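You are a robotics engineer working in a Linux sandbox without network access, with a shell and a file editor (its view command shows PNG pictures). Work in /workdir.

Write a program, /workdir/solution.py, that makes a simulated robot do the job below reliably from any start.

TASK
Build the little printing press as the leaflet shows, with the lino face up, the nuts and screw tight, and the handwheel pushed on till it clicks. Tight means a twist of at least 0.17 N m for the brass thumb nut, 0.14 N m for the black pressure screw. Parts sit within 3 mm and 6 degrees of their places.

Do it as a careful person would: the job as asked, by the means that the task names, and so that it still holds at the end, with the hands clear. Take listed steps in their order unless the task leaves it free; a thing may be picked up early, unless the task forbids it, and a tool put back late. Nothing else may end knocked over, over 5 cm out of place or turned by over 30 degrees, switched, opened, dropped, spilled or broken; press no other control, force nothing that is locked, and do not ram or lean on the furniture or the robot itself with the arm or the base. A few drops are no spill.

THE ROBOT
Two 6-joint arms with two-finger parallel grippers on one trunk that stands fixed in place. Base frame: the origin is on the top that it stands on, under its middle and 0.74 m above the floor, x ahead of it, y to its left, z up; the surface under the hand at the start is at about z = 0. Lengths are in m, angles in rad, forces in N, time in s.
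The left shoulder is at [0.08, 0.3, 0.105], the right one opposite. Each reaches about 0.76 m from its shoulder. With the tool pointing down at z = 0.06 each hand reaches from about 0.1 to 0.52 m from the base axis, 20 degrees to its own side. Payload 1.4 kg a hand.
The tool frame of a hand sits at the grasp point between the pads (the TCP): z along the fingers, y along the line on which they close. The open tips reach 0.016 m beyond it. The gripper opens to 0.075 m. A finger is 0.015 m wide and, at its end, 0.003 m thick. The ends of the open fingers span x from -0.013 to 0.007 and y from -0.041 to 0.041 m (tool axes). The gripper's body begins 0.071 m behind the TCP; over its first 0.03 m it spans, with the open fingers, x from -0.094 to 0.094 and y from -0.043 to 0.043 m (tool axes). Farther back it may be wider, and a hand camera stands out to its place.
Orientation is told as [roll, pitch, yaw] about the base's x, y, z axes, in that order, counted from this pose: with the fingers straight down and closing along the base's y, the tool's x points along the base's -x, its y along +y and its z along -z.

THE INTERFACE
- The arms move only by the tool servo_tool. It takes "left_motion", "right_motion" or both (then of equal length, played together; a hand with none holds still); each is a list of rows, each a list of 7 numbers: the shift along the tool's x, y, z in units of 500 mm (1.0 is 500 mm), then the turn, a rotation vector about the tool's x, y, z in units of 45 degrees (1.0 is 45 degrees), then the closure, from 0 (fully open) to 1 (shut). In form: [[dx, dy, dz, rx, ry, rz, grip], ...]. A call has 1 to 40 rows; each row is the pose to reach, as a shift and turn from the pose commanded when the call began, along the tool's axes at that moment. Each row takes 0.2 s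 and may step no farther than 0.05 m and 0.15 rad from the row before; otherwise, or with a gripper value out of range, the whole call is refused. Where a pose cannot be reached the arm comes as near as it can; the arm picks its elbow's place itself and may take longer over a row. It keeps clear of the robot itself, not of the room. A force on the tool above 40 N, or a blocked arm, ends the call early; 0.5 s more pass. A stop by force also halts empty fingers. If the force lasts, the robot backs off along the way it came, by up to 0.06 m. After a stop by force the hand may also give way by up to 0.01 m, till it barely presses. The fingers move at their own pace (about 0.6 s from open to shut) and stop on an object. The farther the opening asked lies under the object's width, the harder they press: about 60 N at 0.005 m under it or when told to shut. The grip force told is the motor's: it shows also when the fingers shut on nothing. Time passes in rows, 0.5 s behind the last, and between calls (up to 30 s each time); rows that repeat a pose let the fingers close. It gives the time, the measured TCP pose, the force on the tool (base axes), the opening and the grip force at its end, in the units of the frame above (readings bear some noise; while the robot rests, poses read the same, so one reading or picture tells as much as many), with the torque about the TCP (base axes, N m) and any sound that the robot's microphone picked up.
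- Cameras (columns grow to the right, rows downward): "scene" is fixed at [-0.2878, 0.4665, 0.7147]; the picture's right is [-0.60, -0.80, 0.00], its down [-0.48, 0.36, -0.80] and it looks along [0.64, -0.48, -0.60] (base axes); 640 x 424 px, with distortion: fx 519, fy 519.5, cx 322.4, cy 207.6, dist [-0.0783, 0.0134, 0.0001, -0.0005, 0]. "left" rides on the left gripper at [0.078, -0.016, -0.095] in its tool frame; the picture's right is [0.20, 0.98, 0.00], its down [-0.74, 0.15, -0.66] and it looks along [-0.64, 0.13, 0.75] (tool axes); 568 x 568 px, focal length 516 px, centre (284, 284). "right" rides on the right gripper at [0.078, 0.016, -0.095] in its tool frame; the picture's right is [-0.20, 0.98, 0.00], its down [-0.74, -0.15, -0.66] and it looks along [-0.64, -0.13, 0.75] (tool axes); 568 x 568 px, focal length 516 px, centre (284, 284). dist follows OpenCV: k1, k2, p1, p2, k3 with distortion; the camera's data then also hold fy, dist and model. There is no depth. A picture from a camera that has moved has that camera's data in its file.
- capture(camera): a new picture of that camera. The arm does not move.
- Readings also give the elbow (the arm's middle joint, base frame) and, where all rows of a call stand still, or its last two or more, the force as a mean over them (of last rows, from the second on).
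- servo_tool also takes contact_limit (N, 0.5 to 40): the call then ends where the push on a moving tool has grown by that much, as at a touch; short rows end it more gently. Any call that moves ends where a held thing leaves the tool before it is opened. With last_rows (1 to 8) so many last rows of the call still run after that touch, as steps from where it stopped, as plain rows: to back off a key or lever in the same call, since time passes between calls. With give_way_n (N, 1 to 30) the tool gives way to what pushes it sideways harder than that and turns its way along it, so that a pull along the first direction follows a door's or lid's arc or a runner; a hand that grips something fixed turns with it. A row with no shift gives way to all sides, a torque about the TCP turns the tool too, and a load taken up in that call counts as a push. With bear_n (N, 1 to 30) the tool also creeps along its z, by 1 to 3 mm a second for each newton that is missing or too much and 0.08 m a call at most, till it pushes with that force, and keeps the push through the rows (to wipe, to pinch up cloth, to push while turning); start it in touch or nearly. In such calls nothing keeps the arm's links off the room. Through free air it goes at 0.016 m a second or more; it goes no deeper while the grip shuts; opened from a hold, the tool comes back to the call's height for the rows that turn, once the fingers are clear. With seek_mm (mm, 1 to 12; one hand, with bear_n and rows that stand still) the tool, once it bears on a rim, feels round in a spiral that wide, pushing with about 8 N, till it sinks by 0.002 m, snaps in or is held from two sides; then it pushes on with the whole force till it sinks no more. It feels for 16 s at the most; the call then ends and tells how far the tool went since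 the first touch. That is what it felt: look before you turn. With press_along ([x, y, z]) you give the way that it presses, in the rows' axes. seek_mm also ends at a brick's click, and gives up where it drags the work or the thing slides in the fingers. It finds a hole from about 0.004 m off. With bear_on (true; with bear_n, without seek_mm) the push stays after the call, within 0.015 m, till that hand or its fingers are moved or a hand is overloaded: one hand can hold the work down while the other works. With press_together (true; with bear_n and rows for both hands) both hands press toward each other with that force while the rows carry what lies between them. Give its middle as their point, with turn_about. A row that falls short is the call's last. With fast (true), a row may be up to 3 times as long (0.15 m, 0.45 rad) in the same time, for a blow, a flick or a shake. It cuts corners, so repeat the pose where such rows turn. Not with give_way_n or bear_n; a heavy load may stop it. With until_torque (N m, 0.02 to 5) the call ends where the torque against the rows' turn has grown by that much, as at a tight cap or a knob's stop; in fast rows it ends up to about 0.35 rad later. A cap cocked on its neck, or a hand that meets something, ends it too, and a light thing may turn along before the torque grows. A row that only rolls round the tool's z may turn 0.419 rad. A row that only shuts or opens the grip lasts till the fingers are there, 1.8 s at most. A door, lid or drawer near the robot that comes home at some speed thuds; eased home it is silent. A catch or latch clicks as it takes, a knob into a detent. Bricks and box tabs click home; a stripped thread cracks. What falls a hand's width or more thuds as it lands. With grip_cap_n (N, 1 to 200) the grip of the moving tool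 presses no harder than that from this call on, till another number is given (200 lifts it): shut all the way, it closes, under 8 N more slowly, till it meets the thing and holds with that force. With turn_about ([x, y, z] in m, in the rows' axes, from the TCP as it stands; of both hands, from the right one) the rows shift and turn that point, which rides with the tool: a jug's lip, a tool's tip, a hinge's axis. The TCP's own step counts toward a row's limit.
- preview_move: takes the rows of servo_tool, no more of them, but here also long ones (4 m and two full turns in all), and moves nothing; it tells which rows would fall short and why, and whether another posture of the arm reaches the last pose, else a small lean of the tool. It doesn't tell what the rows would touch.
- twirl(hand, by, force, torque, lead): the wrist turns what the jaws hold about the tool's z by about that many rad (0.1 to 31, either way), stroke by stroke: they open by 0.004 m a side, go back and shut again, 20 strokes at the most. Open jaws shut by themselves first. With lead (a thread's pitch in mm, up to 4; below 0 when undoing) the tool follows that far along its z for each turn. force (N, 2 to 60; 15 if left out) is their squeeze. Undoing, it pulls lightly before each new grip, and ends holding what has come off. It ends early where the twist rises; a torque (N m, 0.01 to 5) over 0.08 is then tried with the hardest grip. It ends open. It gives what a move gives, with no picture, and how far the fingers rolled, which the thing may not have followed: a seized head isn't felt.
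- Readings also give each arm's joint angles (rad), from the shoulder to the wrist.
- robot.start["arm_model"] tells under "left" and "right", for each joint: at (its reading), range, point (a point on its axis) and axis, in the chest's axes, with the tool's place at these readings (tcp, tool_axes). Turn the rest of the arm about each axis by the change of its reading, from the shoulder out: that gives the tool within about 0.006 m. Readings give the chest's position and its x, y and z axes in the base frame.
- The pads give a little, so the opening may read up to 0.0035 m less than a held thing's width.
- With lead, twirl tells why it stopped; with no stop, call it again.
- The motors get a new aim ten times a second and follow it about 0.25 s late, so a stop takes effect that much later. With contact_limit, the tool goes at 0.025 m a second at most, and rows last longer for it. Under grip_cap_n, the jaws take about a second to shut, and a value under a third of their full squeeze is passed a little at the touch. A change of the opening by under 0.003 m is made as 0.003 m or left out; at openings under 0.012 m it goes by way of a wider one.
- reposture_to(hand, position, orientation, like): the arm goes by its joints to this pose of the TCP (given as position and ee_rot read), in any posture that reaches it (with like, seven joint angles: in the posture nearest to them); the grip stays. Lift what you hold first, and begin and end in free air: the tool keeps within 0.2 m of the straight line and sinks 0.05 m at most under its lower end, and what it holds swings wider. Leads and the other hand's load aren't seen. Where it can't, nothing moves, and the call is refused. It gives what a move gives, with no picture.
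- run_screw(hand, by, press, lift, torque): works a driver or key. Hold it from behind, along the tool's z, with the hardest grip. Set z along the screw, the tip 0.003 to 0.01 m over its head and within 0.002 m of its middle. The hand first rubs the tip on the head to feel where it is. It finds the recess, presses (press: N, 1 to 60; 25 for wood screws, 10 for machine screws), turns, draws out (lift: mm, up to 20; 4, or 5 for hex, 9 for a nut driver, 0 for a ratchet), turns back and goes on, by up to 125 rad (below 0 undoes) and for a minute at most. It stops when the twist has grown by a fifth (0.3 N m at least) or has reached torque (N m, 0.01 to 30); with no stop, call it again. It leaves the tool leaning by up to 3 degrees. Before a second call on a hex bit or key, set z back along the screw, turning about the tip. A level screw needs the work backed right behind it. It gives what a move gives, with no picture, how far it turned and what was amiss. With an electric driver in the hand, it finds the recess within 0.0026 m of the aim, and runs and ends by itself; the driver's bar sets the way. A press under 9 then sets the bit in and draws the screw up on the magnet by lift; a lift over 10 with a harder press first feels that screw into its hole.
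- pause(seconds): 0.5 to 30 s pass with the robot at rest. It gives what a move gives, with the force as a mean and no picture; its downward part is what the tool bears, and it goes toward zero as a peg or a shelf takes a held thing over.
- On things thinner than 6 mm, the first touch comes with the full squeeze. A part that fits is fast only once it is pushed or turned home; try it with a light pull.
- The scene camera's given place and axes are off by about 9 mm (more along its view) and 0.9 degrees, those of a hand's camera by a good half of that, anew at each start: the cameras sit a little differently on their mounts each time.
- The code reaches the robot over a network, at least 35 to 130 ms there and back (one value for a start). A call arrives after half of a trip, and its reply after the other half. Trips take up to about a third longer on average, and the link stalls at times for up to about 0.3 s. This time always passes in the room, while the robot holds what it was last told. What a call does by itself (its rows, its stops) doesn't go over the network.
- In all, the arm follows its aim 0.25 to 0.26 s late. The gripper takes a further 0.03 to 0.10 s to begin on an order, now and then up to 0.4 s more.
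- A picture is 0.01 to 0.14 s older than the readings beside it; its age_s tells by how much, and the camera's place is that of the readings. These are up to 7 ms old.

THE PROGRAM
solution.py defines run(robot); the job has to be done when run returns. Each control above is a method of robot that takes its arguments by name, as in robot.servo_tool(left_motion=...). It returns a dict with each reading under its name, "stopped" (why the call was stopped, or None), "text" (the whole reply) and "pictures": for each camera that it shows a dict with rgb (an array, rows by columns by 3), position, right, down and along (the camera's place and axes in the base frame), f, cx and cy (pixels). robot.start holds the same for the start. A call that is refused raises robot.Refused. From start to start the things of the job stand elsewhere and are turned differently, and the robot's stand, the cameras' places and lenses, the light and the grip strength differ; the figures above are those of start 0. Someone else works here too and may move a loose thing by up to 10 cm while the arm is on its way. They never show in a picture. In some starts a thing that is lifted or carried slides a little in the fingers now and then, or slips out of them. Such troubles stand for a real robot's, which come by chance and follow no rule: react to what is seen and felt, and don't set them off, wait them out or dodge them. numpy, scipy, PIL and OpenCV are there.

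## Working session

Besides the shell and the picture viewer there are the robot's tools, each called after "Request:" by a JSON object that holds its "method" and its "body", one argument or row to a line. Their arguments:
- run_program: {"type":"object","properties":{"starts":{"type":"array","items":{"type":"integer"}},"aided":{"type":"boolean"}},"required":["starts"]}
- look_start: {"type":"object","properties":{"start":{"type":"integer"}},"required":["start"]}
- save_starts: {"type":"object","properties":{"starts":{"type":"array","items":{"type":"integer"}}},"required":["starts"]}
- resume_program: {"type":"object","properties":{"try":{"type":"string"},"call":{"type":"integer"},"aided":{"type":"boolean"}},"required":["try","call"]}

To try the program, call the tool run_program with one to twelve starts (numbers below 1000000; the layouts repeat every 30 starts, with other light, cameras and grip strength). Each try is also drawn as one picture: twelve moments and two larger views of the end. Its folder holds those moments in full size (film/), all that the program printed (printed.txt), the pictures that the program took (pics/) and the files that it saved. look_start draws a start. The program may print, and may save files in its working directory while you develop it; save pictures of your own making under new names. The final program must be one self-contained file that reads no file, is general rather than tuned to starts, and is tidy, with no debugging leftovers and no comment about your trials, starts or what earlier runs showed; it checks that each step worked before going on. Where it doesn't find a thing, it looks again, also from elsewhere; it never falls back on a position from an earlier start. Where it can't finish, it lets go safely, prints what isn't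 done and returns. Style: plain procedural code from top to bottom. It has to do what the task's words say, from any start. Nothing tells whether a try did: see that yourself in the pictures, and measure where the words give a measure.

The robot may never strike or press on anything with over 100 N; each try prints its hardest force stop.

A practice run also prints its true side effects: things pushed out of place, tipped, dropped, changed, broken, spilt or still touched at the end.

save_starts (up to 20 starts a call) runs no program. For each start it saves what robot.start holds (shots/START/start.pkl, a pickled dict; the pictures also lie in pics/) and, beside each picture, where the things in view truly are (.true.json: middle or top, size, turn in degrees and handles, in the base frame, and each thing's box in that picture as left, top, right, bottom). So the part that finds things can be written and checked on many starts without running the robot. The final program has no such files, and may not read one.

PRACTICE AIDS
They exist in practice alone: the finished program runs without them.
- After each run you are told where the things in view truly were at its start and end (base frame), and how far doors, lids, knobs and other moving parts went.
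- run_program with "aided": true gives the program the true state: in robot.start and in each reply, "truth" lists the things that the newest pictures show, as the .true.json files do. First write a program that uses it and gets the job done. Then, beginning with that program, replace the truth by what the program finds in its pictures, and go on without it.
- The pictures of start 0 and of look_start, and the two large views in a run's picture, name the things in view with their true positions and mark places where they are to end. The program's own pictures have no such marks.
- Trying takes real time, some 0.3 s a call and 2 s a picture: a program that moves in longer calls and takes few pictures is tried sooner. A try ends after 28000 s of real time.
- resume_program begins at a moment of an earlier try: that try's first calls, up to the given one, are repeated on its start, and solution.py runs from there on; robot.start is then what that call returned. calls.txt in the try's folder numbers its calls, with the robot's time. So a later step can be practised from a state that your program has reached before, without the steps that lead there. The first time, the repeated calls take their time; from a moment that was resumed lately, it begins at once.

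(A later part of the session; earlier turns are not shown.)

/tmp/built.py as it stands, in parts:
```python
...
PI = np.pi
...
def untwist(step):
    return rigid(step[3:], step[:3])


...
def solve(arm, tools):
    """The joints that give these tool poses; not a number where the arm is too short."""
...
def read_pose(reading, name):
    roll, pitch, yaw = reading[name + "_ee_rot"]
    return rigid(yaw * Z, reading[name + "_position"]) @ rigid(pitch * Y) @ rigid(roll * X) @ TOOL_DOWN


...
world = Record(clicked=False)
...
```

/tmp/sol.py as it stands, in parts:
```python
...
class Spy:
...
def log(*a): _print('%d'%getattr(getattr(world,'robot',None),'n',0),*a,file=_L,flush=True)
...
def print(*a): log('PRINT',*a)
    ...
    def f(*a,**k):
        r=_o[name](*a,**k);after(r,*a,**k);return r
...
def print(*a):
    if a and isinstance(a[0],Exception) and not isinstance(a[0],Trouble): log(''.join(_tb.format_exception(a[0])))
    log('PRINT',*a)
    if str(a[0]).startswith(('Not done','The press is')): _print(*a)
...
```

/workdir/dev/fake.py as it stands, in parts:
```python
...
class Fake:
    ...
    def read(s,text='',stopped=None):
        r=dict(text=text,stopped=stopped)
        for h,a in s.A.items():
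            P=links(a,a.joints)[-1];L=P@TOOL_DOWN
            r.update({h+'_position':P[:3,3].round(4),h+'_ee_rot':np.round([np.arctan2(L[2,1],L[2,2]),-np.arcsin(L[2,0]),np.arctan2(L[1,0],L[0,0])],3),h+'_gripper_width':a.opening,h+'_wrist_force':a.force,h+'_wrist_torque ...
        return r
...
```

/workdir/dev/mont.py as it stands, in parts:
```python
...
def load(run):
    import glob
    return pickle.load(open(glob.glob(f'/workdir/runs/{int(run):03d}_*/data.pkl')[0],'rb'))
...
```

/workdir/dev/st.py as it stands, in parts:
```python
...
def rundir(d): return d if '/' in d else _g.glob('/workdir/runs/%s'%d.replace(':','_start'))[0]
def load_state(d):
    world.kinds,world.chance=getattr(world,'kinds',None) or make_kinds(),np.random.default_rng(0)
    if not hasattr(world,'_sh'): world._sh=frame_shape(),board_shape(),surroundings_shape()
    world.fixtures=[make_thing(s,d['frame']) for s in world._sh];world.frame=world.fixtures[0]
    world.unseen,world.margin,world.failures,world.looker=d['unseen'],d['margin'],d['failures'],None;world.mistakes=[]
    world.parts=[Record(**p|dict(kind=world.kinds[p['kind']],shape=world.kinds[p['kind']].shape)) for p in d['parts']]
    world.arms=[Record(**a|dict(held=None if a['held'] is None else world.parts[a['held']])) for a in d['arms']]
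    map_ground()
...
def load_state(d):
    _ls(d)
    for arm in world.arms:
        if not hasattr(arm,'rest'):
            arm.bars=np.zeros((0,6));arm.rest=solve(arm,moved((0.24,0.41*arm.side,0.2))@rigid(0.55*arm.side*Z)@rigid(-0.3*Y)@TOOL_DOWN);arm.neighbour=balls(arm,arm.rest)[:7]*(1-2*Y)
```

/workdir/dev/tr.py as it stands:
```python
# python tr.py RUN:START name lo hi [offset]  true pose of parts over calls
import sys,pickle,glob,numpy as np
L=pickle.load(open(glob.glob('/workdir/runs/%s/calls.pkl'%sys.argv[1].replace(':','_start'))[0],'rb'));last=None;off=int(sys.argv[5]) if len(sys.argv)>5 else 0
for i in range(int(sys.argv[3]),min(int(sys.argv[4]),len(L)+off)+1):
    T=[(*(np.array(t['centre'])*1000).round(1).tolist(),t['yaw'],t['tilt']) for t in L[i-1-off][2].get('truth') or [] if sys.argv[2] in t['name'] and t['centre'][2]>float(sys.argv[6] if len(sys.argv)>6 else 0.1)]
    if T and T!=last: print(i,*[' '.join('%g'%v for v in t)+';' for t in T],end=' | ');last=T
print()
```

View /workdir/pics/a.png

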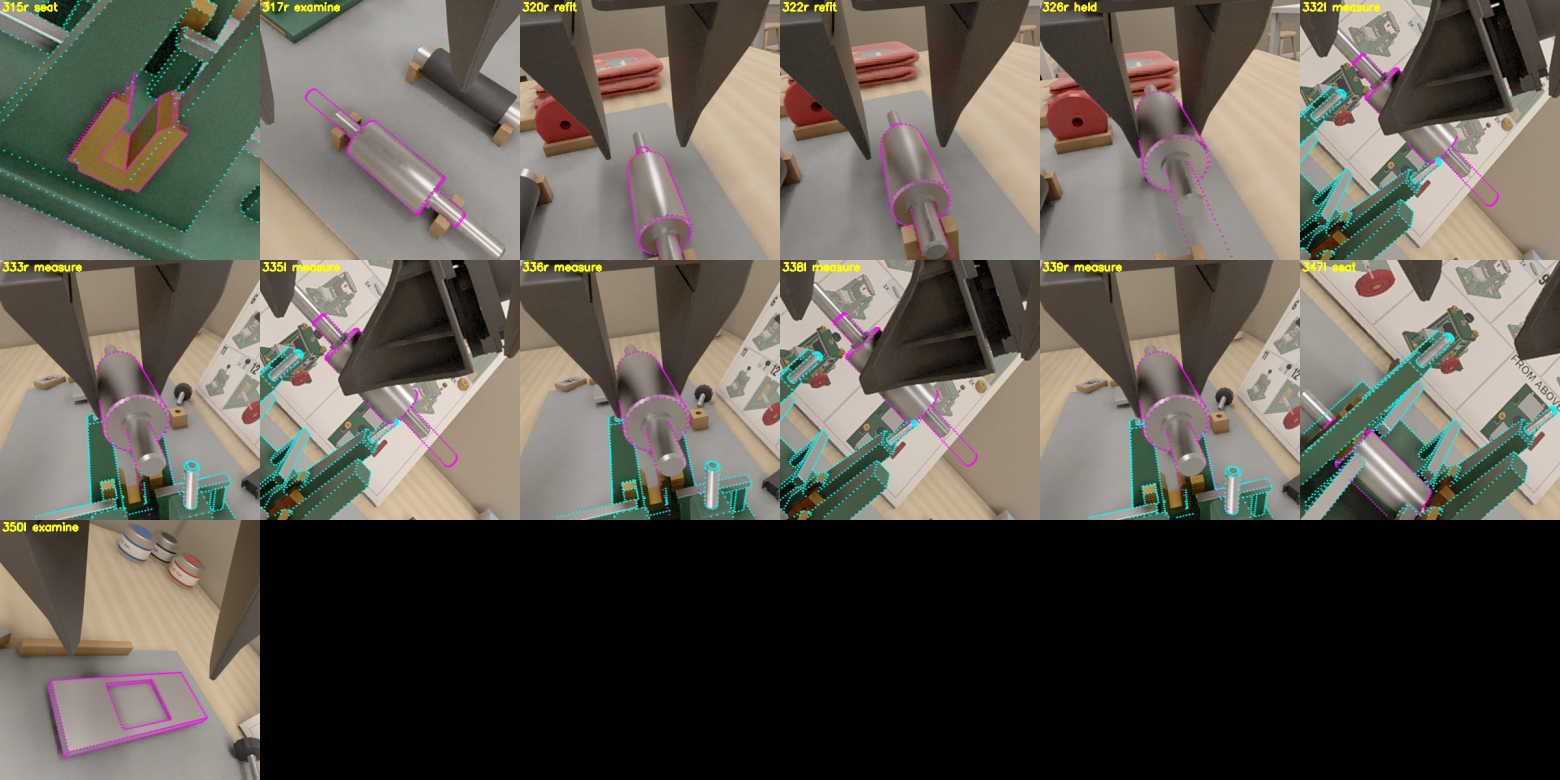

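```bash
cd /workdir/dev; cat > y3.py <<'EOF'
import sys,pickle,glob,numpy as np
np.set_printoptions(precision=1,suppress=True,linewidth=200)
d=glob.glob('/workdir/runs/%s'%sys.argv[1].replace(':','_start'))[0]
L=pickle.load(open(d+'/calls.pkl','rb'))
lines=open(d+'/log.txt').read().split('\n');k=[i for i,l in enumerate(lines) if 'checkpoint s12' in l][0]
n0=[int(l.split()[0]) for l in lines[k:] if ' poke ' in l][0];n1=[int(l.split()[0]) for l in lines[k:] if 'checkpoint s13' in l][0]
for i in range(n0-1,n1):
    name,kw,r=L[i-1]
    if name=='capture' or 'right_motion' not in kw: continue
    T={t['name']:t for t in r.get('truth') or []};f=lambda n:'%s %s %s'%(np.array(T[n]['centre'])*1000,T[n]['yaw'],T[n]['tilt']) if n in T else '-'
    print(i,'F',np.array(r['right_wrist_force']),'T',np.array(r['right_wrist_torque'])*100,'rot',np.degrees(r['right_ee_rot']),'| wheel',f('red handwheel'),'| roller',f('steel roller'),'| frame',f('press frame'),'SNAP'*('heard' in r['text']))
EOF
python y3.py 030:47; python y3.py 030:48; python y3.py 030:49;  for s in 34 35 46 51 52; do python y3.py 030:$s | grep -B1 SNAP; done
```

```text
976 F [-0.6 -2.2 -2.3] T [ 9. -4.  2.] rot [-53.9 -26.7 119.1] | wheel [378. -60.  42.] 1.0 91 | roller [380.   9.  42.] -1.0 90 | frame [380.  20.  79.] -90.0 0 
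977 F [-3.6 -3.1 -0.5] T [ 38. -36.  15.] rot [-53.8 -25.9 117.6] | wheel [378. -57.  42.] -2.0 90 | roller [380.   9.  42.] -1.0 90 | frame [380.  20.  79.] -90.0 0 
987 F [ 1.5 -7.5 -0.1] T [ 34. -25.  26.] rot [-54.  -26.1 118.1] | wheel [379. -56.  42.] -1.0 90 | roller [380.   9.  42.] -1.0 90 | frame [380.  20.  79.] -90.0 0 
988 F [ 0.8 -9.6 -2.4] T [ 52. -37.  24.] rot [-54.2 -26.2 118.3] | wheel [379. -56.  42.] -1.0 90 | roller [380.   9.  42.] -1.0 90 | frame [380.  20.  79.] -90.0 0 
989 F [  0.3 -14.6  -2.4] T [ 77. -61.  41.] rot [-54.3 -26.3 118.5] | wheel [378. -56.  42.] -1.0 90 | roller [380.   9.  42.] -1.0 90 | frame [380.  20.  79.] -90.0 0 
990 F [ -1.4 -18.3  -1.9] T [105. -83.  46.] rot [-54.5 -26.5 118.7] | wheel [378. -56.  42.] -1.0 90 | roller [380.   9.  42.] -1.0 90 | frame [380.  20.  79.] -90.0 0 
991 F [ -0.1 -21.5  -3.7] T [110. -94.  44.] rot [-54.7 -26.7 119. ] | wheel [378. -55.  42.] -1.0 90 | roller [380.   9.  42.] -1.0 90 | frame [380.  21.  79.] -90.0 0 
992 F [ -0.4 -24.2  -4.9] T [ 123. -115.   46.] rot [-54.8 -27.  119.2] | wheel [378. -54.  42.] 0.0 91 | roller [380.  10.  42.] -1.0 90 | frame [380.  21.  79.] -90.0 0 
993 F [  0.7 -28.3  -3.9] T [ 149. -122.   60.] rot [-55.3 -27.4 119.7] | wheel [378. -52.  42.] 1.0 91 | roller [380.  10.  42.] -2.0 90 | frame [380.  22.  79.] -91.0 0 
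994 F [ -2.4 -33.6  -3.3] T [ 158. -129.   63.] rot [-55.5 -27.7 120. ] | wheel [378. -51.  42.] 1.0 91 | roller [380.  11.  43.] -2.0 90 | frame [380.  22.  79.] -91.0 0 
995 F [-1.3 -2.9 -0.6] T [ 30. -11.  12.] rot [-54.4 -26.1 116.9] | wheel [378. -54.  42.] -3.0 90 | roller [380.   9.  42.] -2.0 90 | frame [380.  22.  79.] -91.0 0 
996 F [ -0.1 -16.3   0. ] T [ 57. -74.   5.] rot [-55.2 -27.6 119.7] | wheel [378. -51.  42.] 1.0 91 | roller [380.  11.  42.] -2.0 90 | frame [380.  23.  79.] -91.0 0 
997 F [ -0.1 -25.1  -5. ] T [-39. -45. -78.] rot [-56.  -28.8 121.6] | wheel [376. -46.  42.] 1.0 91 | roller [378.  15.  42.] -2.0 90 | frame [379.  26.  79.] -92.0 0 SNAP
998 F [  2.2 -25.8  -5.1] T [-58.  -5. -67.] rot [-56.  -28.9 121.6] | wheel [376. -46.  42.] 1.0 91 | roller [378.  15.  42.] -2.0 90 | frame [379.  26.  79.] -92.0 0 
999 F [ -4.5 -21.6  -2.2] T [ 79. -80. -11.] rot [-55.2 -28.8 120.2] | wheel [376. -45.  42.] 0.0 91 | roller [378.  16.  42.] -2.0 90 | frame [379.  27.  79.] -92.0 0 
1000 F [-11.5 -18.    2.3] T [152. -94.  58.] rot [-54.3 -28.2 118. ] | wheel [376. -45.  42.] -3.0 90 | roller [379.  15.  42.] -3.0 90 | frame [379.  28.  79.] -92.0 0 
1003 F [-2.  -4.   1.9] T [ 25. -36.  -8.] rot [-54.4 -28.3 118. ] | wheel [376. -45.  42.] -3.0 90 | roller [379.  16.  42.] -3.0 90 | frame [380.  28.  79.] -92.0 0 
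1004 F [-5.  -5.4  1.5] T [  8. -21.   3.] rot [-54.2 -28.1 118.7] | wheel [377. -45.  42.] -2.0 90 | roller [379.  16.  42.] -2.0 90 | frame [380.  28.  79.] -92.0 0 
1282 F [ 1.8  0.5 -0.4] T [-3.  7. -3.] rot [-47.8 -27.5 117.9] | wheel [379. -58.  42.] 3.0 91 | roller [380.   8.  42.] -1.0 90 | frame [380.  19.  79.] -90.0 0 
1283 F [-4.4 -3.4  1.5] T [ 40. -31.  13.] rot [-47.5 -26.4 116.1] | wheel [380. -58.  42.] -1.0 90 | roller [381.   8.  42.] 0.0 90 | frame [380.  19.  79.] -90.0 0 
1293 F [-3.3 -6.9 -0.8] T [ 56. -36.  13.] rot [-47.3 -27.4 116.9] | wheel [379. -56.  42.] 1.0 91 | roller [380.   8.  42.] -1.0 90 | frame [381.  19.  79.] -90.0 0 
1294 F [ -2.9 -13.9  -0.4] T [ 89. -43.  30.] rot [-47.4 -27.6 117.1] | wheel [379. -56.  42.] 1.0 91 | roller [380.   8.  42.] -1.0 90 | frame [381.  19.  79.] -90.0 0 
1295 F [ -3.3 -17.6   0.5] T [109. -56.  44.] rot [-47.4 -27.9 117.2] | wheel [379. -56.  42.] 1.0 91 | roller [380.   8.  42.] -1.0 90 | frame [381.  20.  79.] -90.0 0 
1296 F [ -6.6 -21.5   0.5] T [141. -97.  37.] rot [-47.5 -28.1 117.3] | wheel [379. -55.  42.] 1.0 91 | roller [380.   8.  42.] -1.0 90 | frame [381.  20.  79.] -90.0 0 
1297 F [ -4.9 -26.    1.2] T [ 174. -112.   54.] rot [-47.6 -28.4 117.5] | wheel [379. -55.  42.] 1.0 91 | roller [380.   9.  42.] -1.0 90 | frame [381.  20.  79.] -90.0 0 
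1298 F [ -7.3 -29.6  -0.9] T [ 195. -138.   46.] rot [-47.8 -28.8 117.8] | wheel [379. -53.  42.] 2.0 91 | roller [381.   9.  42.] -1.0 90 | frame [381.  21.  79.] -90.0 0 
1299 F [ -8.  -33.2  -1. ] T [ 200. -132.   53.] rot [-47.9 -29.1 118. ] | wheel [379. -53.  42.] 2.0 91 | roller [381.  10.  42.] -1.0 90 | frame [381.  21.  79.] -90.0 0 
1300 F [ 0.2 -0.5 -0.6] T [-7.  0. -7.] rot [-47.6 -27.2 115.7] | wheel [379. -54.  42.] 0.0 91 | roller [381.  10.  42.] -1.0 90 | frame [381.  21.  79.] -90.0 0 
1301 F [  0.9 -16.   -2.4] T [ 62. -69.  -2.] rot [-48.  -29.  117.5] | wheel [379. -52.  42.] 2.0 92 | roller [381.  10.  42.] -1.0 90 | frame [381.  22.  79.] -90.0 0 
1302 F [  0.7 -25.   -3.4] T [-23. -32. -69.] rot [-48.6 -30.5 118.9] | wheel [377. -47.  42.] 2.0 91 | roller [379.  14.  42.] -2.0 90 | frame [380.  25.  79.] -92.0 0 SNAP
1303 F [ -5.3 -19.7  -2.2] T [ 90. -69.  11.] rot [-48.  -29.7 117.7] | wheel [377. -46.  42.] 0.0 91 | roller [379.  15.  42.] -2.0 90 | frame [380.  26.  79.] -92.0 0 
1304 F [-10.2 -14.9   3.5] T [136. -64.  63.] rot [-47.6 -28.6 116.1] | wheel [377. -47.  42.] -3.0 90 | roller [379.  14.  42.] -3.0 90 | frame [380.  26.  79.] -92.0 0 
1307 F [-0.4 -0.5 -0.1] T [ 10. -16.  -6.] rot [-47.6 -28.7 116.2] | wheel [377. -46.  42.] -3.0 90 | roller [379.  15.  42.] -3.0 90 | frame [380.  27.  79.] -92.0 0 
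1308 F [-0.8 -1.4  0.1] T [ -1. -21.  -2.] rot [-47.3 -28.7 116.7] | wheel [377. -46.  42.] -2.0 90 | roller [379.  15.  42.] -2.0 90 | frame [380.  27.  79.] -92.0 0 
1139 F [-5.  -1.2 -1.9] T [-13.   1.  -3.] rot [-18.1  16.1 -95.8] | wheel [ 381. -105.   43.] 176.0 91 | roller [381. -41.  42.] -158.0 90 | frame [381. -30.  79.] -90.0 0 
1140 F [ 1.2 -0.7 -0.5] T [2. 3. 5.] rot [-18.3  14.3 -96.2] | wheel [ 380. -104.   42.] -180.0 90 | roller [381. -42.  42.] 11.0 90 | frame [381. -30.  79.] -90.0 0 
1150 F [-2.8 -5.3 -1.6] T [ 0. -6.  0.] rot [-18.2  14.7 -96. ] | wheel [ 380. -104.   42.] -180.0 90 | roller [380. -42.  42.] -140.0 90 | frame [381. -30.  79.] -90.0 0 
1151 F [-2.  -9.4 -1.2] T [-1. -2. -2.] rot [-18.3  14.8 -96. ] | wheel [ 380. -104.   42.] -180.0 90 | roller [380. -42.  42.] -161.0 90 | frame [381. -31.  79.] -90.0 0 
1152 F [ -1.  -12.1  -0.6] T [8. 1. 5.] rot [-18.4  14.9 -96.1] | wheel [ 380. -103.   42.] -180.0 90 | roller [380. -42.  42.] 168.0 90 | frame [381. -30.  79.] -90.0 0 
1153 F [ -1.2 -14.2  -1.4] T [6. 7. 4.] rot [-18.5  15.  -96.1] | wheel [ 380. -103.   43.] -180.0 90 | roller [380. -41.  42.] -130.0 90 | frame [381. -30.  79.] -90.0 0 
1154 F [ -1.4 -18.6  -1.6] T [5. 7. 2.] rot [-18.6  15.1 -96.2] | wheel [ 380. -102.   43.] -180.0 90 | roller [380. -41.  42.] -124.0 90 | frame [381. -30.  79.] -90.0 0 SNAP
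1155 F [-1.1 -2.4 -0.9] T [19.  5.  4.] rot [-18.5  14.1 -96.5] | wheel [ 380. -103.   42.] -180.0 90 | roller [380. -42.  42.] -149.0 90 | frame [380. -30.  79.] -90.0 0 
1158 F [3.  0.7 0.1] T [ 3.  8. -4.] rot [-18.5  14.  -96.6] | wheel [ 380. -103.   42.] 180.0 90 | roller [380. -42.  42.] -169.0 90 | frame [380. -30.  79.] -90.0 0 
1159 F [ 1.4  0.3 -1.4] T [ 0. -3.  1.] rot [-18.6  14.  -96.6] | wheel [ 380. -103.   42.] 180.0 90 | roller [380. -42.  42.] 176.0 90 | frame [380. -30.  79.] -90.0 0 
1306 F [  0.8 -14.6   0. ] T [6. 2. 0.] rot [-16.1  13.9 -92.2] | wheel [ 330. -103.   42.] -179.0 90 | roller [330. -41.  42.] 0.0 90 | frame [330. -30.  79.] -90.0 0 
1307 F [ -2.  -18.1  -1.5] T [13. -6. -2.] rot [-16.2  14.1 -92.2] | wheel [ 330. -102.   42.] -180.0 90 | roller [330. -41.  42.] -1.0 90 | frame [330. -30.  79.] -90.0 0 SNAP
1065 F [ -1.6 -15.6  -2.9] T [ -4. -11.  -3.] rot [ 33.2   9.2 -87.4] | wheel [ 380. -203.   42.] 0.0 90 | roller [ 380. -141.   42.] 75.0 90 | frame [ 380. -130.   79.] -90.0 0 
1066 F [ -2.  -16.9  -1.3] T [-16.  -3. -10.] rot [ 33.3   9.4 -87.2] | wheel [ 380. -202.   42.] 0.0 90 | roller [ 380. -141.   42.] 67.0 90 | frame [ 380. -130.   79.] -90.0 0 SNAP
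1042 F [ -1.1 -16.2  -1.2] T [ 6. -6.  1.] rot [-16.5  14.4 -96.2] | wheel [ 379. -103.   42.] 180.0 90 | roller [380. -41.  42.] -1.0 90 | frame [380. -30.  79.] -90.0 0 
1043 F [ -3.3 -17.7  -2.1] T [13.  4.  5.] rot [-16.5  14.6 -96.1] | wheel [ 379. -102.   42.] 180.0 90 | roller [380. -41.  42.] -1.0 90 | frame [380. -30.  79.] -90.0 0 SNAP
1174 F [ -1.9 -13.5  -2. ] T [-4. -4. -2.] rot [-14.1  15.  -91.3] | wheel [ 380. -153.   43.] -180.0 90 | roller [380. -91.  42.] -175.0 90 | frame [380. -80.  79.] -90.0 0 
1175 F [  1.5 -16.6  -1.6] T [1. 2. 6.] rot [-14.1  15.1 -91.5] | wheel [ 379. -152.   43.] -180.0 90 | roller [380. -91.  42.] -150.0 90 | frame [380. -80.  79.] -90.0 0 SNAP
1006 F [ -0.6 -16.   -1.6] T [ 4. -1.  4.] rot [-30.5   6.1 -95.4] | wheel [ 330. -153.   42.] 179.0 90 | roller [330. -91.  42.] 53.0 90 | frame [330. -80.  79.] -90.0 0 
1007 F [  2.5 -16.3  -0.7] T [-3. -1.  3.] rot [-30.3   6.3 -95.3] | wheel [ 330. -152.   42.] 180.0 90 | roller [330. -91.  42.] 4.0 90 | frame [330. -80.  79.] -90.0 0 SNAP
```

```bash
cd /workdir/dev; cat > y4.py <<'EOF'
from st import *
np.set_printoptions(precision=1,suppress=True,linewidth=200)
run=sys.argv[1];L=pickle.load(open(rundir(run)+'/calls.pkl','rb'));h=sys.argv[2]
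ck=pickle.load(open(rundir(run)+'/ck_cal.pkl','rb'));load_state(ck);arm=[a for a in world.arms if a.name==h][0]
cmd=None
for i,(name,kw,r) in enumerate(L,1):
    if h+'_motion' not in kw: continue
    P=read_pose(r,h);row=np.array(kw[h+'_motion'][-1])
    short=r['stopped'] or 'out of reach' in r['text']
    if cmd is None or short: cmd=P
    else: cmd=cmd@untwist(row[:6]*([.5]*3+[PI/4]*3))
    if int(sys.argv[3])<=i<=int(sys.argv[4]): print(i,len(kw[h+'_motion']),'SHORT'*bool(short),(solve(arm,cmd)-solve(arm,P))*1000,(cmd-P)[:3,3]*1000,np.array(r[h+'_wrist_force']))
EOF
python y4.py 030:45 right 1205 1232; python y4.py 030:45 right 1253 1335
```

```text
1205 24  [-10.4 -26.8  30.7 -19.8   6.1  14.6] [-3.5 -2.7 -0.5] [4.1 0.1 2.9]
1206 7  [-13.7 -26.9  30.8 -15.2   0.4   9.3] [-5.3 -1.6 -0.6] [ 5.6 -2.8  1.9]
1208 3  [-10.1 -27.5  28.4 -14.3   2.1  11.3] [-4.5 -1.1  0.2] [ 3.9 -0.4  1. ]
1209 4  [-15.8  -1.2   6.1  -2.7  -9.7 -11.5] [-2.6 -2.3 -0.6] [-4.7  5.4 -2.6]
1211 18  [ -7.6 -10.2  17.7  -9.1  -2.5   4.9] [-2.7 -0.  -1. ] [-0.8  1.5 -1.3]
1213 23  [ -8.9 -14.3  23.2 -12.4  -5.    3.5] [-3.4  0.4 -0.9] [-0.1 -0.4 -0.4]
1214 3  [-10.3 -15.9  23.2 -13.9  -6.1   4.4] [-3.1 -0.1 -0.5] [-3.   2.6 -0.3]
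1215 5  [ -7.3 -35.1  16.1  -6.4  -3.2   3. ] [-2.4 -0.1  6.3] [-0.8  0.6 -4.3]
1217 19  [  2.1  -2.9  21.2 -28.1   7.1  14.8] [-0.3 -0.5 -3.1] [ 0.9 -2.4  2.7]
1218 16  [  4.   -9.5   8.9 -17.1   4.5  12.7] [1.4 0.6 1.9] [ 1.4 -0.1 -1.9]
1223 16  [  7.1 -12.7   8.9 -11.7   7.7  15.5] [0.5 1.  2.1] [-0.8 -0.8 -2.4]
1226 17  [  1.9  -6.4   6.1 -17.7   0.1  13.1] [2.2 0.7 2.4] [ 2.  -0.1 -0.1]
1229 16  [  8.   -6.4   6.2 -16.    9.7  16.7] [1.9 1.1 1.8] [-1.   0.6 -0.8]
1232 16  [  7.   -5.9   4.8 -12.3   7.1  13.1] [1.4 1.2 1.7] [ 0.7  0.7 -0.3]
1253 6  [ 130.6    7.8  -22.9 -144.9 -451.    44.4] [-35.4 104.1  58. ] [ -3.2 -32.    1.9]
1254 6 SHORT [0. 0. 0. 0. 0. 0.] [0. 0. 0.] [-1.5 -1.3  1.4]
1255 24  [  80.6    0.2  -17.8 -103.7 -318.9   19. ] [-16.8  73.8  41.2] [ -1. -19.   1.]
1256 18 SHORT [0. 0. 0. 0. 0. 0.] [0. 0. 0.] [-2.  -0.3  0.1]
1257 4  [  5.    1.7   0.2 -14.1  18.2   4.7] [ 3.2 -0.7  0.7] [-3.7 -1.7  0.5]
1260 19  [  3.1 -17.4  -3.5  30.6  61.5 -13.2] [-1.8 -8.9 -1.1] [ 0.8 -0.8 -0.9]
1265 17  [ -1.6 -19.4  -3.3  29.1  55.8 -13.9] [-1.3 -8.7 -1. ] [-1.6  1.1 -1.3]
1270 16  [ -0.8 -23.2  -4.5  34.7  57.3 -18.8] [-1.9 -8.6 -0.6] [ 0.2  0.  -1.6]
1275 16  [  3.1 -23.1  -3.1  36.   60.1 -18.2] [-2.8 -7.8 -1.4] [0.3 0.4 0. ]
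1276 17  [  1.  -22.9  -1.5  31.4  54.8 -16.5] [-2.2 -7.7 -1.1] [ 2.8 -1.7 -0.9]
1277 17  [  0.5 -23.6  -3.4  31.9  60.4 -14. ] [-1.6 -8.7 -0.6] [-0.2  0.5  0.1]
1280 16  [ -1.8 -22.7  -1.   31.2  54.6 -16.8] [-2.3 -8.6 -1.2] [ 1.8 -0.5 -0.2]
1283 16  [  0.9 -23.   -6.6  39.8  60.  -19.3] [-2.2 -8.6 -0.7] [ 0.4  0.  -1.5]
1286 16  [  2.2 -24.4  -4.1  36.4  58.5 -17.9] [-2.4 -7.9 -0.6] [ 1.2 -0.1 -0.9]
1287 17  [  7.3 -20.6  -4.5  35.9  56.8 -11.9] [-2.4 -6.1 -1.3] [-2.6 -0.3 -1.3]
1288 17  [ -0.5 -17.7  -7.8  34.8  59.9 -18.2] [-1.  -9.  -1.2] [ 1. -1.  1.]
1291 16  [  0.9 -19.7  -6.8  35.6  60.  -20.5] [-1.6 -8.5 -1.1] [ 3.  -0.8 -0.3]
1294 16  [ -0.7 -21.3  -5.5  38.9  59.2 -20.5] [-2.4 -8.9 -1.4] [-0.1 -0.6 -0.1]
1297 16  [  3.2 -23.1  -5.9  37.6  59.9 -16.9] [-2.1 -7.8 -0.6] [-0.7 -0.3 -2.2]
1300 16  [  0.5 -20.   -5.   32.5  57.2 -15.9] [-1.5 -8.3 -0.9] [ 1.1  0.2 -0.1]
1301 17  [  2.8 -18.7  -4.8  29.9  58.8 -14.5] [-0.9 -7.7 -1.3] [-3.6 -0.7 -0.5]
1302 4  [ -4.5 -20.7 -19.   52.4  54.2 -19.3] [-1.4 -8.7  1.2] [-4.   2.4 -1.3]
1305 21  [12.3 46.  -2.3 21.5 44.4 14. ] [ -0.4  -4.5 -17.9] [-1.4 -2.5 -0.8]
1306 4  [ 9.5 38.4  2.9  9.8 37.  17.1] [ -0.2  -4.  -15.7] [0.7 0.5 2.1]
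1307 1  [ 5.5 20.4 -3.8 17.5 31.2  9.9] [ 0.5 -3.7 -8.5] [3.3 3.4 0. ]
1308 3  [ 7.2 26.4 -3.8 16.7 31.4 12. ] [  0.2  -3.3 -10.2] [ 1.3  1.9 -0.6]
1309 5  [  7.5  31.4 -20.4  24.2  35.2  13.7] [ 3.3 -1.2 -6.8] [-0.1 -0.1 -3.3]
1311 6  [  9.8  63.9 -27.1  36.6  23.7  26.9] [  1.9   1.1 -11.6] [-0.4 -4.1 -3.7]
1314 24  [  8.   54.3 -18.4  19.1  19.3  19.2] [ 1.3  1.  -9.5] [-2.4 -2.1 -3.2]
1315 5  [  6.9  54.1 -16.6  15.6  21.   17.2] [  2.3   0.8 -11.3] [-1.9 -1.5 -2.8]
1318 24  [  0.3 -13.1  22.1 -36.   31.3  79.5] [-1.2 -1.4 -5.8] [-0.6  0.1  3. ]
1319 11  [-28.2 -54.9  31.  -46.9  31.4  94.9] [-1.5 -3.6 -4.1] [-0.3  0.4  1.4]
1322 24  [ 17.2  39.6 -11.4  -2.3  45.9  21.5] [  3.8   1.3 -10.2] [-4.4 -3.3 -2.4]
1323 5  [10.5 45.9 -4.5 -1.  40.1 12.6] [  3.3  -0.6 -13.2] [-3.8 -4.9 -3.8]
1326 3  [ 9.7 47.6 -4.5  5.3 38.4 15.2] [  2.2  -1.7 -13.7] [-1.8 -1.2 -0.2]
1327 23  [ 8.9 32.6  6.2 12.3 31.8 32.7] [ -0.4  -4.7 -13.4] [3.5 0.4 0.3]
1329 18  [ 3.5 40.8 -1.5 14.8 29.8 22.5] [  0.8  -5.4 -13.6] [ 0.4  0.7 -0.5]
1331 24  [ 1.8 40.2 -2.8 16.5 27.2 19.6] [  0.2  -6.2 -13. ] [-1.1  0.  -0.7]
1332 3  [ 0.7 40.4 -2.8 17.1 27.  20.5] [  0.4  -6.5 -13.1] [-0.9  0.1  0.3]
1333 5  [  5.6  31.  -16.3  21.8  29.   24.8] [ 2.4 -2.3 -6.7] [-1.6 -2.9 -3.9]
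```

```bash
cd /workdir/dev; W=170 ./lg 030:45 92 192 | grep -v -E "^[0-9]+ (glide|press)"; python tr.py 030:45 bearing 105 192
```

```text
92 examine block 1.18 0.76/1.00/1.00 [-21.5 -162.3 28.4 35.6 -4.9 83.9]
92 examine block 0.00 0.38/0.53/0.42 [-13.1 -89.9 27.7 -24.8 -84.2 -19.3]
92 checkpoint survey sim 332 real 550
92 steel roller 1.33 [-133.9 -176.2 17.7]
92 handwheel 1.32 [-74.5 -312.4 21.6]
92 screw 1.40 [125.1 211.1 12.3]
92 nut 1.31 [51.8 -378.9 8.2]
92 bearing 1.40 [-172.1 342.9 14.2]
92 bearing 1.37 [-210.4 269.3 13.1]
92 yoke 1.43 [24.7 165.5 15]
92 bed 1.57 [22.9 300.6 11]
92 block 1.41 [65 188.2 6.3]
92 nut 1.32 [8.2 -318.8 8.9]
92 lino 1.43 [-103.2 394.7 3.4]
92 bridge 1.51 [124.2 -240.4 14.2]
92 rubber roller 1.42 [-45.3 -194.9 17.5]
92 block 1.18 [-27.3 -164.7 35.3]
94 examine bearing 1.42 0.97/1.00/0.93 [-187.2 331.7 -7.5 0.4 -0.9 168.6]
94 plan bearing left cost 6.1 w 18 [1 -0 21 180 0 0] 12
97 refit True 0.92/1.00/0.75 [-188.9 330.3 -6.2 1.2 -0.4 169.1]
99 refit True 0.90/1.00/0.77 [-189.5 330.6 -6 1.2 -0.4 168.7]
101 fingers 0 -> 17.6
103 held 0.96 [1.8 0.2 20.4 -179.9 0.5 -0.3]
107 advance short 7.3 F [1.9 -4.8 7.6]
112 examine bearing 1.41 0.98/1.00/0.89 [-139.4 160 0.4 0 0.2 63.3]
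112 plan bearing right cost 3.2 w 18 [-7.1 0 34.7 0 135 -0] 0
116 refit True 0.87/0.83/0.95 [-141.7 162 2.5 0.9 -0.1 63.4]
118 refit True 0.89/1.00/0.94 [-140.9 160.8 3.1 0.8 -0.2 63]
120 fingers 0 -> 17.6
122 held 0.92 [-7.2 0.2 34 -0.4 135.6 -1.2]
129 measure True 0.87/0.77:0.76 0.85/0.62:0.87 [-0.2 40.1 150.7 -0.3 0.6 -0.4] grasp [-7.5 0.3 34]
132 measure True 0.93/0.78:0.82 0.82/0.64:0.86 [1 40.9 124.2 -0.2 0.2 -1.2] grasp [-7.3 0.4 34]
134 tap 1.8 [-0 -0.1 0] [-0.8 -0.4 96]
135 tap 4 [-0 -0.1 0] [-0.4 0 93.8]
137 tap 1.8 [0.6 0.1 -0] [0.2 -0.9 95.3]
138 tap 4 [0.6 0.1 -0] [-0.4 -0.3 94]
140 tap 1.8 [0.8 0.2 -0] [0 -0.6 94.4]
141 tap 4 [0.8 0.2 -0] [-0.5 -0.4 93.8]
143 tap 1.8 [0.7 0.5 -0] [-0.2 -0.4 95.6]
144 tap 4 [0.7 0.5 -0] [-0.7 -0.3 93.9]
146 tap 1.8 [0.9 0.4 -0] [-0.1 0.4 94.4]
147 tap 4 [0.9 0.4 -0] [-0.3 0.3 93.9]
150 measure True 0.93/0.75:0.83 0.91/0.63:0.83 [-0.8 40.6 124.3 -0.3 0 -0] grasp [-7.4 0.4 34]
152 tap 1.8 [-0.1 -0 0] [-0.9 0.4 95.5]
153 tap 4 [-0.1 -0 0] [-1.3 0.6 93.7]
155 tap 1.8 [0.1 -0.1 -0] [-0.6 -0.6 95.5]
156 tap 4 [0.1 -0.1 -0] [-0.7 -0.1 94.1]
158 tap 1.8 [0.5 -0.2 -0] [-0.9 -0 94.5]
159 tap 4 [0.5 -0.2 -0] [-1.2 0.4 93.9]
161 tap 1.8 [0.5 -0.2 -0] [-0.6 -0.6 94.9]
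162 tap 4 [0.5 -0.2 -0] [-0.8 0.1 94]
164 tap 1.8 [0.5 -0.2 -0] [4.2 -0.6 99.4]
165 tap 4 [0.5 -0.2 -0] [3 -0.7 98.9]
168 measure True 0.93/0.78:0.79 0.89/0.63:0.87 [-0.2 39.9 123.8 -0 1.1 -0.2] grasp [-8.2 0.4 34.1]
170 tap 1.8 [-0.1 -0 0] [-0.6 -0.5 95.5]
171 tap 4 [-0.1 -0 0] [-1.3 0.6 93.4]
172 advance short 72.6 F [-3.1 0.6 8.4]
172 sunk [0.5 -0.7 83.8]
175 measure True 0.93/0.78:0.81 0.91/0.67:0.85 [-1.2 41.3 125 -0.2 -0.1 0] grasp [-8.1 0.4 34.1]
177 tap 1.8 [-0 -0.1 0] [-0.3 -0.6 95.3]
178 tap 4 [-0 -0.1 0] [-1.5 1.3 94]
180 tap 1.8 [-0 -0.1 0] [-1 0.3 95.5]
181 tap 4 [-0 -0.1 0] [-1.2 0.4 93.9]
183 tap 1.8 [0.1 -0 -0] [-0.6 0.1 95]
184 tap 4 [0.1 -0 -0] [-0.8 -0.2 93.8]
186 tap 1.8 [0.5 0.3 -0] [4 0.8 99.5]
187 tap 4 [0.5 0.3 -0] [3.2 0 98.8]
189 tap 1.8 [0.5 0.3 -0] [-0.9 0.7 94.6]
190 tap 4 [0.5 0.3 -0] [-1.1 0.8 93.7]
191 PRINT the bearing does not go in
123 377 -89 174 -89 2; | 124 380 -90 174 -90 1; | 125 380 -90 175 -90 1; | 130 381 -89 148 -90 0; | 133 378 -90 148 -88 0; | 134 380 -90 142 -88 0; | 135 380 -89 141 -89 0; | 136 381 -89 148 -88 0; | 137 380 -89 142 -88 0; | 138 380 -89 141 -89 0; | 139 382 -88 149 -88 0; | 140 380 -89 141 -88 1; | 141 380 -89 141 -89 0; | 142 382 -87 149 -88 0; | 143 380 -89 142 -88 1; | 144 380 -89 141 -88 1; | 145 382 -89 148 -88 0; | 146 380 -89 141 -88 1; | 148 379 -89 148 -88 0; | 151 381 -88 150 -89 1; | 152 380 -89 141 -89 0; | 153 380 -89 140 -89 1; | 154 380 -89 148 -89 0; | 155 380 -90 142 -88 0; | 156 380 -89 141 -88 1; | 157 382 -89 149 -88 0; | 158 380 -89 141 -88 1; | 159 380 -89 140 -89 1; | 160 382 -89 148 -88 1; | 161 380 -89 141 -88 1; | 163 382 -90 149 -88 0; | 164 384 -89 146 -89 1; | 165 384 -90 146 -89 1; | 166 380 -90 148 -89 0; | 169 380 -88 149 -88 1; | 170 379 -90 142 -88 1; | 171 379 -89 141 -89 1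; | 172 379 -89 131 -89 2; | 173 379 -88 149 -88 1; | 176 381 -90 149 -88 1; | 177 380 -89 142 -88 0; | 178 380 -89 141 -89 0; | 179 382 -90 148 -89 1; | 180 380 -90 142 -88 0; | 181 380 -89 141 -88 0; | 182 382 -90 149 -89 1; | 183 380 -89 141 -88 0; | 185 382 -90 148 -88 0; | 186 384 -89 146 -88 1; | 187 384 -90 146 -88 1; | 188 381 -91 149 -89 1; | 189 380 -89 141 -88 0; | 191 379 -90 182 -88 1; | 192 379 -89 183 -88 1; | 
```

```bash
cd /workdir/dev; W=170 ./lg 030:48 336 440 | grep -v -E "^[0-9]+ (glide|press)" | cut -c1-120; python tr.py 030:48 "pressure block" 350 434 | cut -c1-900; for s in 34 35 45 46 47 48 49 51 52; do echo -n "$s: "; awk '/ tap /{n++} /checkpoint s[0-9]/{printf "%s=%d ",$3,n; n=0} END{print ""}' ../runs/030_start$s/log.txt; done
```

```text
336 seat rubber roller True 0.84/0.58/0.94 [0.2 -0 82.2 0.2 -0 -0.1] 
336 checkpoint s5 sim 837 real 1162
339 examine block 1.43 0.98/1.00/1.00 [-37.2 83.4 -1.4 0.2 0.1 16.4]
339 plan block right cost 5.1 w 18 [-16.9 0 21.6 0 127.5 0] 0
344 refit True 0.87/1.00/0.99 [-34.2 81.2 -0.5 -0.3 -0.2 15.9]
346 refit True 0.88/1.00/0.88 [-35 81.7 0.1 0 -0.5 16.2]
348 fingers 0 -> 17.0
350 held 0.90 [-17.8 0.2 22.4 -0.4 126.8 0.6]
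357 measure True 0.87/0.79:0.69 0.87/0.67:0.88 [0.8 40.9 150.5 -0.3 0.1 0.2] grasp [-16.7 0.2 22.5]
360 measure True 0.75/0.74:0.79 0.93/0.65:0.91 [0.2 39.5 123.2 -0.3 0.7 -2] grasp [-16.1 -0 22.4]
363 measure True 0.83/0.86:0.76 0.91/0.61:0.91 [-1.2 40.9 123.6 -0.1 0.7 -0.4] grasp [-19.1 -0.1 22.3]
365 tap 1.8 [0 0.1 -0] [-0.9 0.6 24.1]
366 tap 4 [0 0.1 -0] [-0.6 -0.9 22.6]
368 tap 1.8 [0.3 0.1 -0] [-1.1 0.4 25.1]
369 tap 4 [0.3 0.1 -0] [-0.9 -0.3 24.7]
371 tap 1.8 [0.5 0.1 -0] [1.9 1.2 29.3]
372 tap 4 [0.5 0.1 -0] [-0.7 0.4 24.1]
374 tap 1.8 [0.6 0.2 -0] [3 2.7 29.4]
375 tap 4 [0.6 0.2 -0] [2.1 1.6 28.6]
377 tap 1.8 [0.6 0.2 -0] [-0.2 -0.4 24.8]
378 tap 4 [0.6 0.2 -0] [-0.3 0.4 23.9]
381 measure True 0.86/0.88:0.79 0.93/0.63:0.88 [0 40.6 123.2 -0.2 -0.4 -0.1] grasp [-18.7 -0 22.4]
383 tap 1.8 [-0.1 -0.1 0] [-0 -1.4 23.7]
384 tap 4 [-0.1 -0.1 0] [-0.3 -0.8 22.1]
386 tap 1.8 [0.1 0.3 -0] [-0.1 -0.3 24.9]
387 tap 4 [0.1 0.3 -0] [0.3 -0.5 24.5]
389 tap 1.8 [-0.1 0.7 -0] [0.7 -0.1 24.6]
390 tap 4 [-0.1 0.7 -0] [-0.4 0.4 23.8]
392 tap 1.8 [0.8 0.5 -0] [-0.6 1.1 24.7]
393 tap 4 [0.8 0.5 -0] [-0.1 0.4 24.1]
395 tap 1.8 [1.1 0.3 -0] [3.5 2.6 29.2]
396 tap 4 [1.1 0.3 -0] [3.3 2.7 28.8]
399 measure True 0.83/0.86:0.77 0.91/0.63:0.90 [0.4 41.3 126.3 0.2 -0.2 0.1] grasp [-19 -0 22.3]
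401 tap 1.8 [0 -0.1 0] [0.2 -1.6 24.4]
402 tap 4 [0 -0.1 0] [-0.4 -0.8 22.6]
404 tap 1.8 [0.1 0.3 -0] [-0.3 0.6 25]
405 tap 4 [0.1 0.3 -0] [-0.1 -0.1 23.8]
407 tap 1.8 [0.6 0.7 -0] [-0 0.2 25.2]
408 tap 4 [0.6 0.7 -0] [-0.5 0.5 23.8]
410 tap 1.8 [1 0.1 -0] [0.7 -0 25.1]
411 tap 4 [1 0.1 -0] [0.1 0.1 24.3]
413 tap 1.8 [1.1 0.3 -0] [3.3 1.4 29.3]
414 tap 4 [1.1 0.3 -0] [3.9 0.6 28.8]
417 measure True 0.85/0.88:0.80 0.88/0.63:0.91 [1.2 41.7 126.6 0 -0.1 -0.4] grasp [-17.7 -0.1 22.3]
419 tap 1.8 [0.1 -0 -0] [0.6 -0.4 25.1]
420 tap 4 [0.1 -0 -0] [0.6 -0.4 24.7]
422 tap 1.8 [-0.5 0.3 0] [-0.3 0.4 25]
423 tap 4 [-0.5 0.3 0] [-0.8 1.1 23.7]
425 tap 1.8 [-0.6 -0.4 0] [-0.9 0 25.5]
426 tap 4 [-0.6 -0.4 0] [-0.7 0.4 23.9]
428 tap 1.8 [0.6 0.7 -0] [0.7 -0.5 25]
429 tap 4 [0.6 0.7 -0] [-0.2 -0.7 24.3]
431 tap 1.8 [0.6 0.7 -0] [0.6 0.5 25]
432 tap 4 [0.6 0.7 -0] [0.6 0.8 24.4]
433 PRINT the block does not go in
439 advance short 5.7 F [-2 -1.4 6.5]
351 376 66 172 -89 0; | 352 380 61 164 -90 0; | 354 380 61 164 -89 0; | 358 380 60 137 -90 0; | 361 379 61 137 -88 1; | 363 379 61 137 -87 1; | 364 381 61 139 -87 2; | 365 380 62 130 -87 1; | 366 380 61 129 -87 1; | 367 381 61 137 -87 1; | 368 380 61 131 -87 1; | 369 380 61 131 -87 2; | 370 383 62 141 -87 2; | 371 383 62 136 -87 2; | 372 380 62 131 -87 2; | 373 382 63 137 -87 1; | 374 384 63 136 -87 3; | 375 384 62 136 -87 3; | 376 382 62 140 -87 2; | 377 380 62 131 -87 2; | 379 380 61 137 -87 2; | 382 379 63 140 -87 2; | 383 380 60 130 -87 1; | 384 380 61 129 -87 1; | 385 380 62 140 -87 1; | 386 380 62 131 -87 1; | 388 380 62 138 -87 1; | 389 380 62 131 -87 1; | 390 380 63 131 -87 1; | 391 380 63 137 -87 1; | 392 380 63 131 -87 1; | 394 381 62 138 -87 1; | 395 384 64 136 -87 2; | 396 383 64 136 -87 2; | 397 380 62 140 -87 1; | 401 380 61 131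 -87 1; | 402 380 61 129 -87 1; | 403 381 63 1
34: s0=2 s1=2 s2=0 s3=1 s4=1 s5=8 s6=2 s7=2 s8=2 s9=2 s10=2 s11=2 s12=2 s13=1 
35: s0=2 s1=2 s2=0 s3=1 s4=1 s5=2 s6=2 s7=2 s8=2 s9=2 s10=1 s11=2 s12=12 s13=2 
45: s0=54 s1=2 s2=0 s3=1 s4=1 s5=2 s6=2 s7=2 s8=1 s9=2 s10=2 s11=2 s12=2 
46: s0=1 s1=2 s2=0 s3=1 s4=1 s5=4 s6=2 s7=2 s8=2 s9=2 s10=1 s11=1 s12=2 s13=2 
47: s0=2 s1=2 s2=0 s3=1 s4=1 s5=2 s6=1 s7=2 s8=1 s9=1 s10=1 s11=1 s12=1 s13=1 
48: s0=2 s1=2 s2=0 s3=1 s4=1 s5=4 s6=41 s7=1 s8=1 s9=2 s10=1 s11=1 s12=25 s13=1 
49: s0=2 s1=1 s2=0 s3=1 s4=3 s5=6 s6=2 s7=2 s8=1 s9=2 s10=3 s11=2 s12=1 s13=2 
51: s0=1 s1=2 s2=0 s3=1 s4=1 s5=2 s6=2 s7=2 s8=2 s9=1 s10=2 s11=1 s12=1 s13=2 
52: s0=2 s1=2 s2=0 s3=1 s4=1 s5=2 s6=1 s7=2 s8=1 s9=2 s10=1 s11=2 s12=1 s13=2 
```

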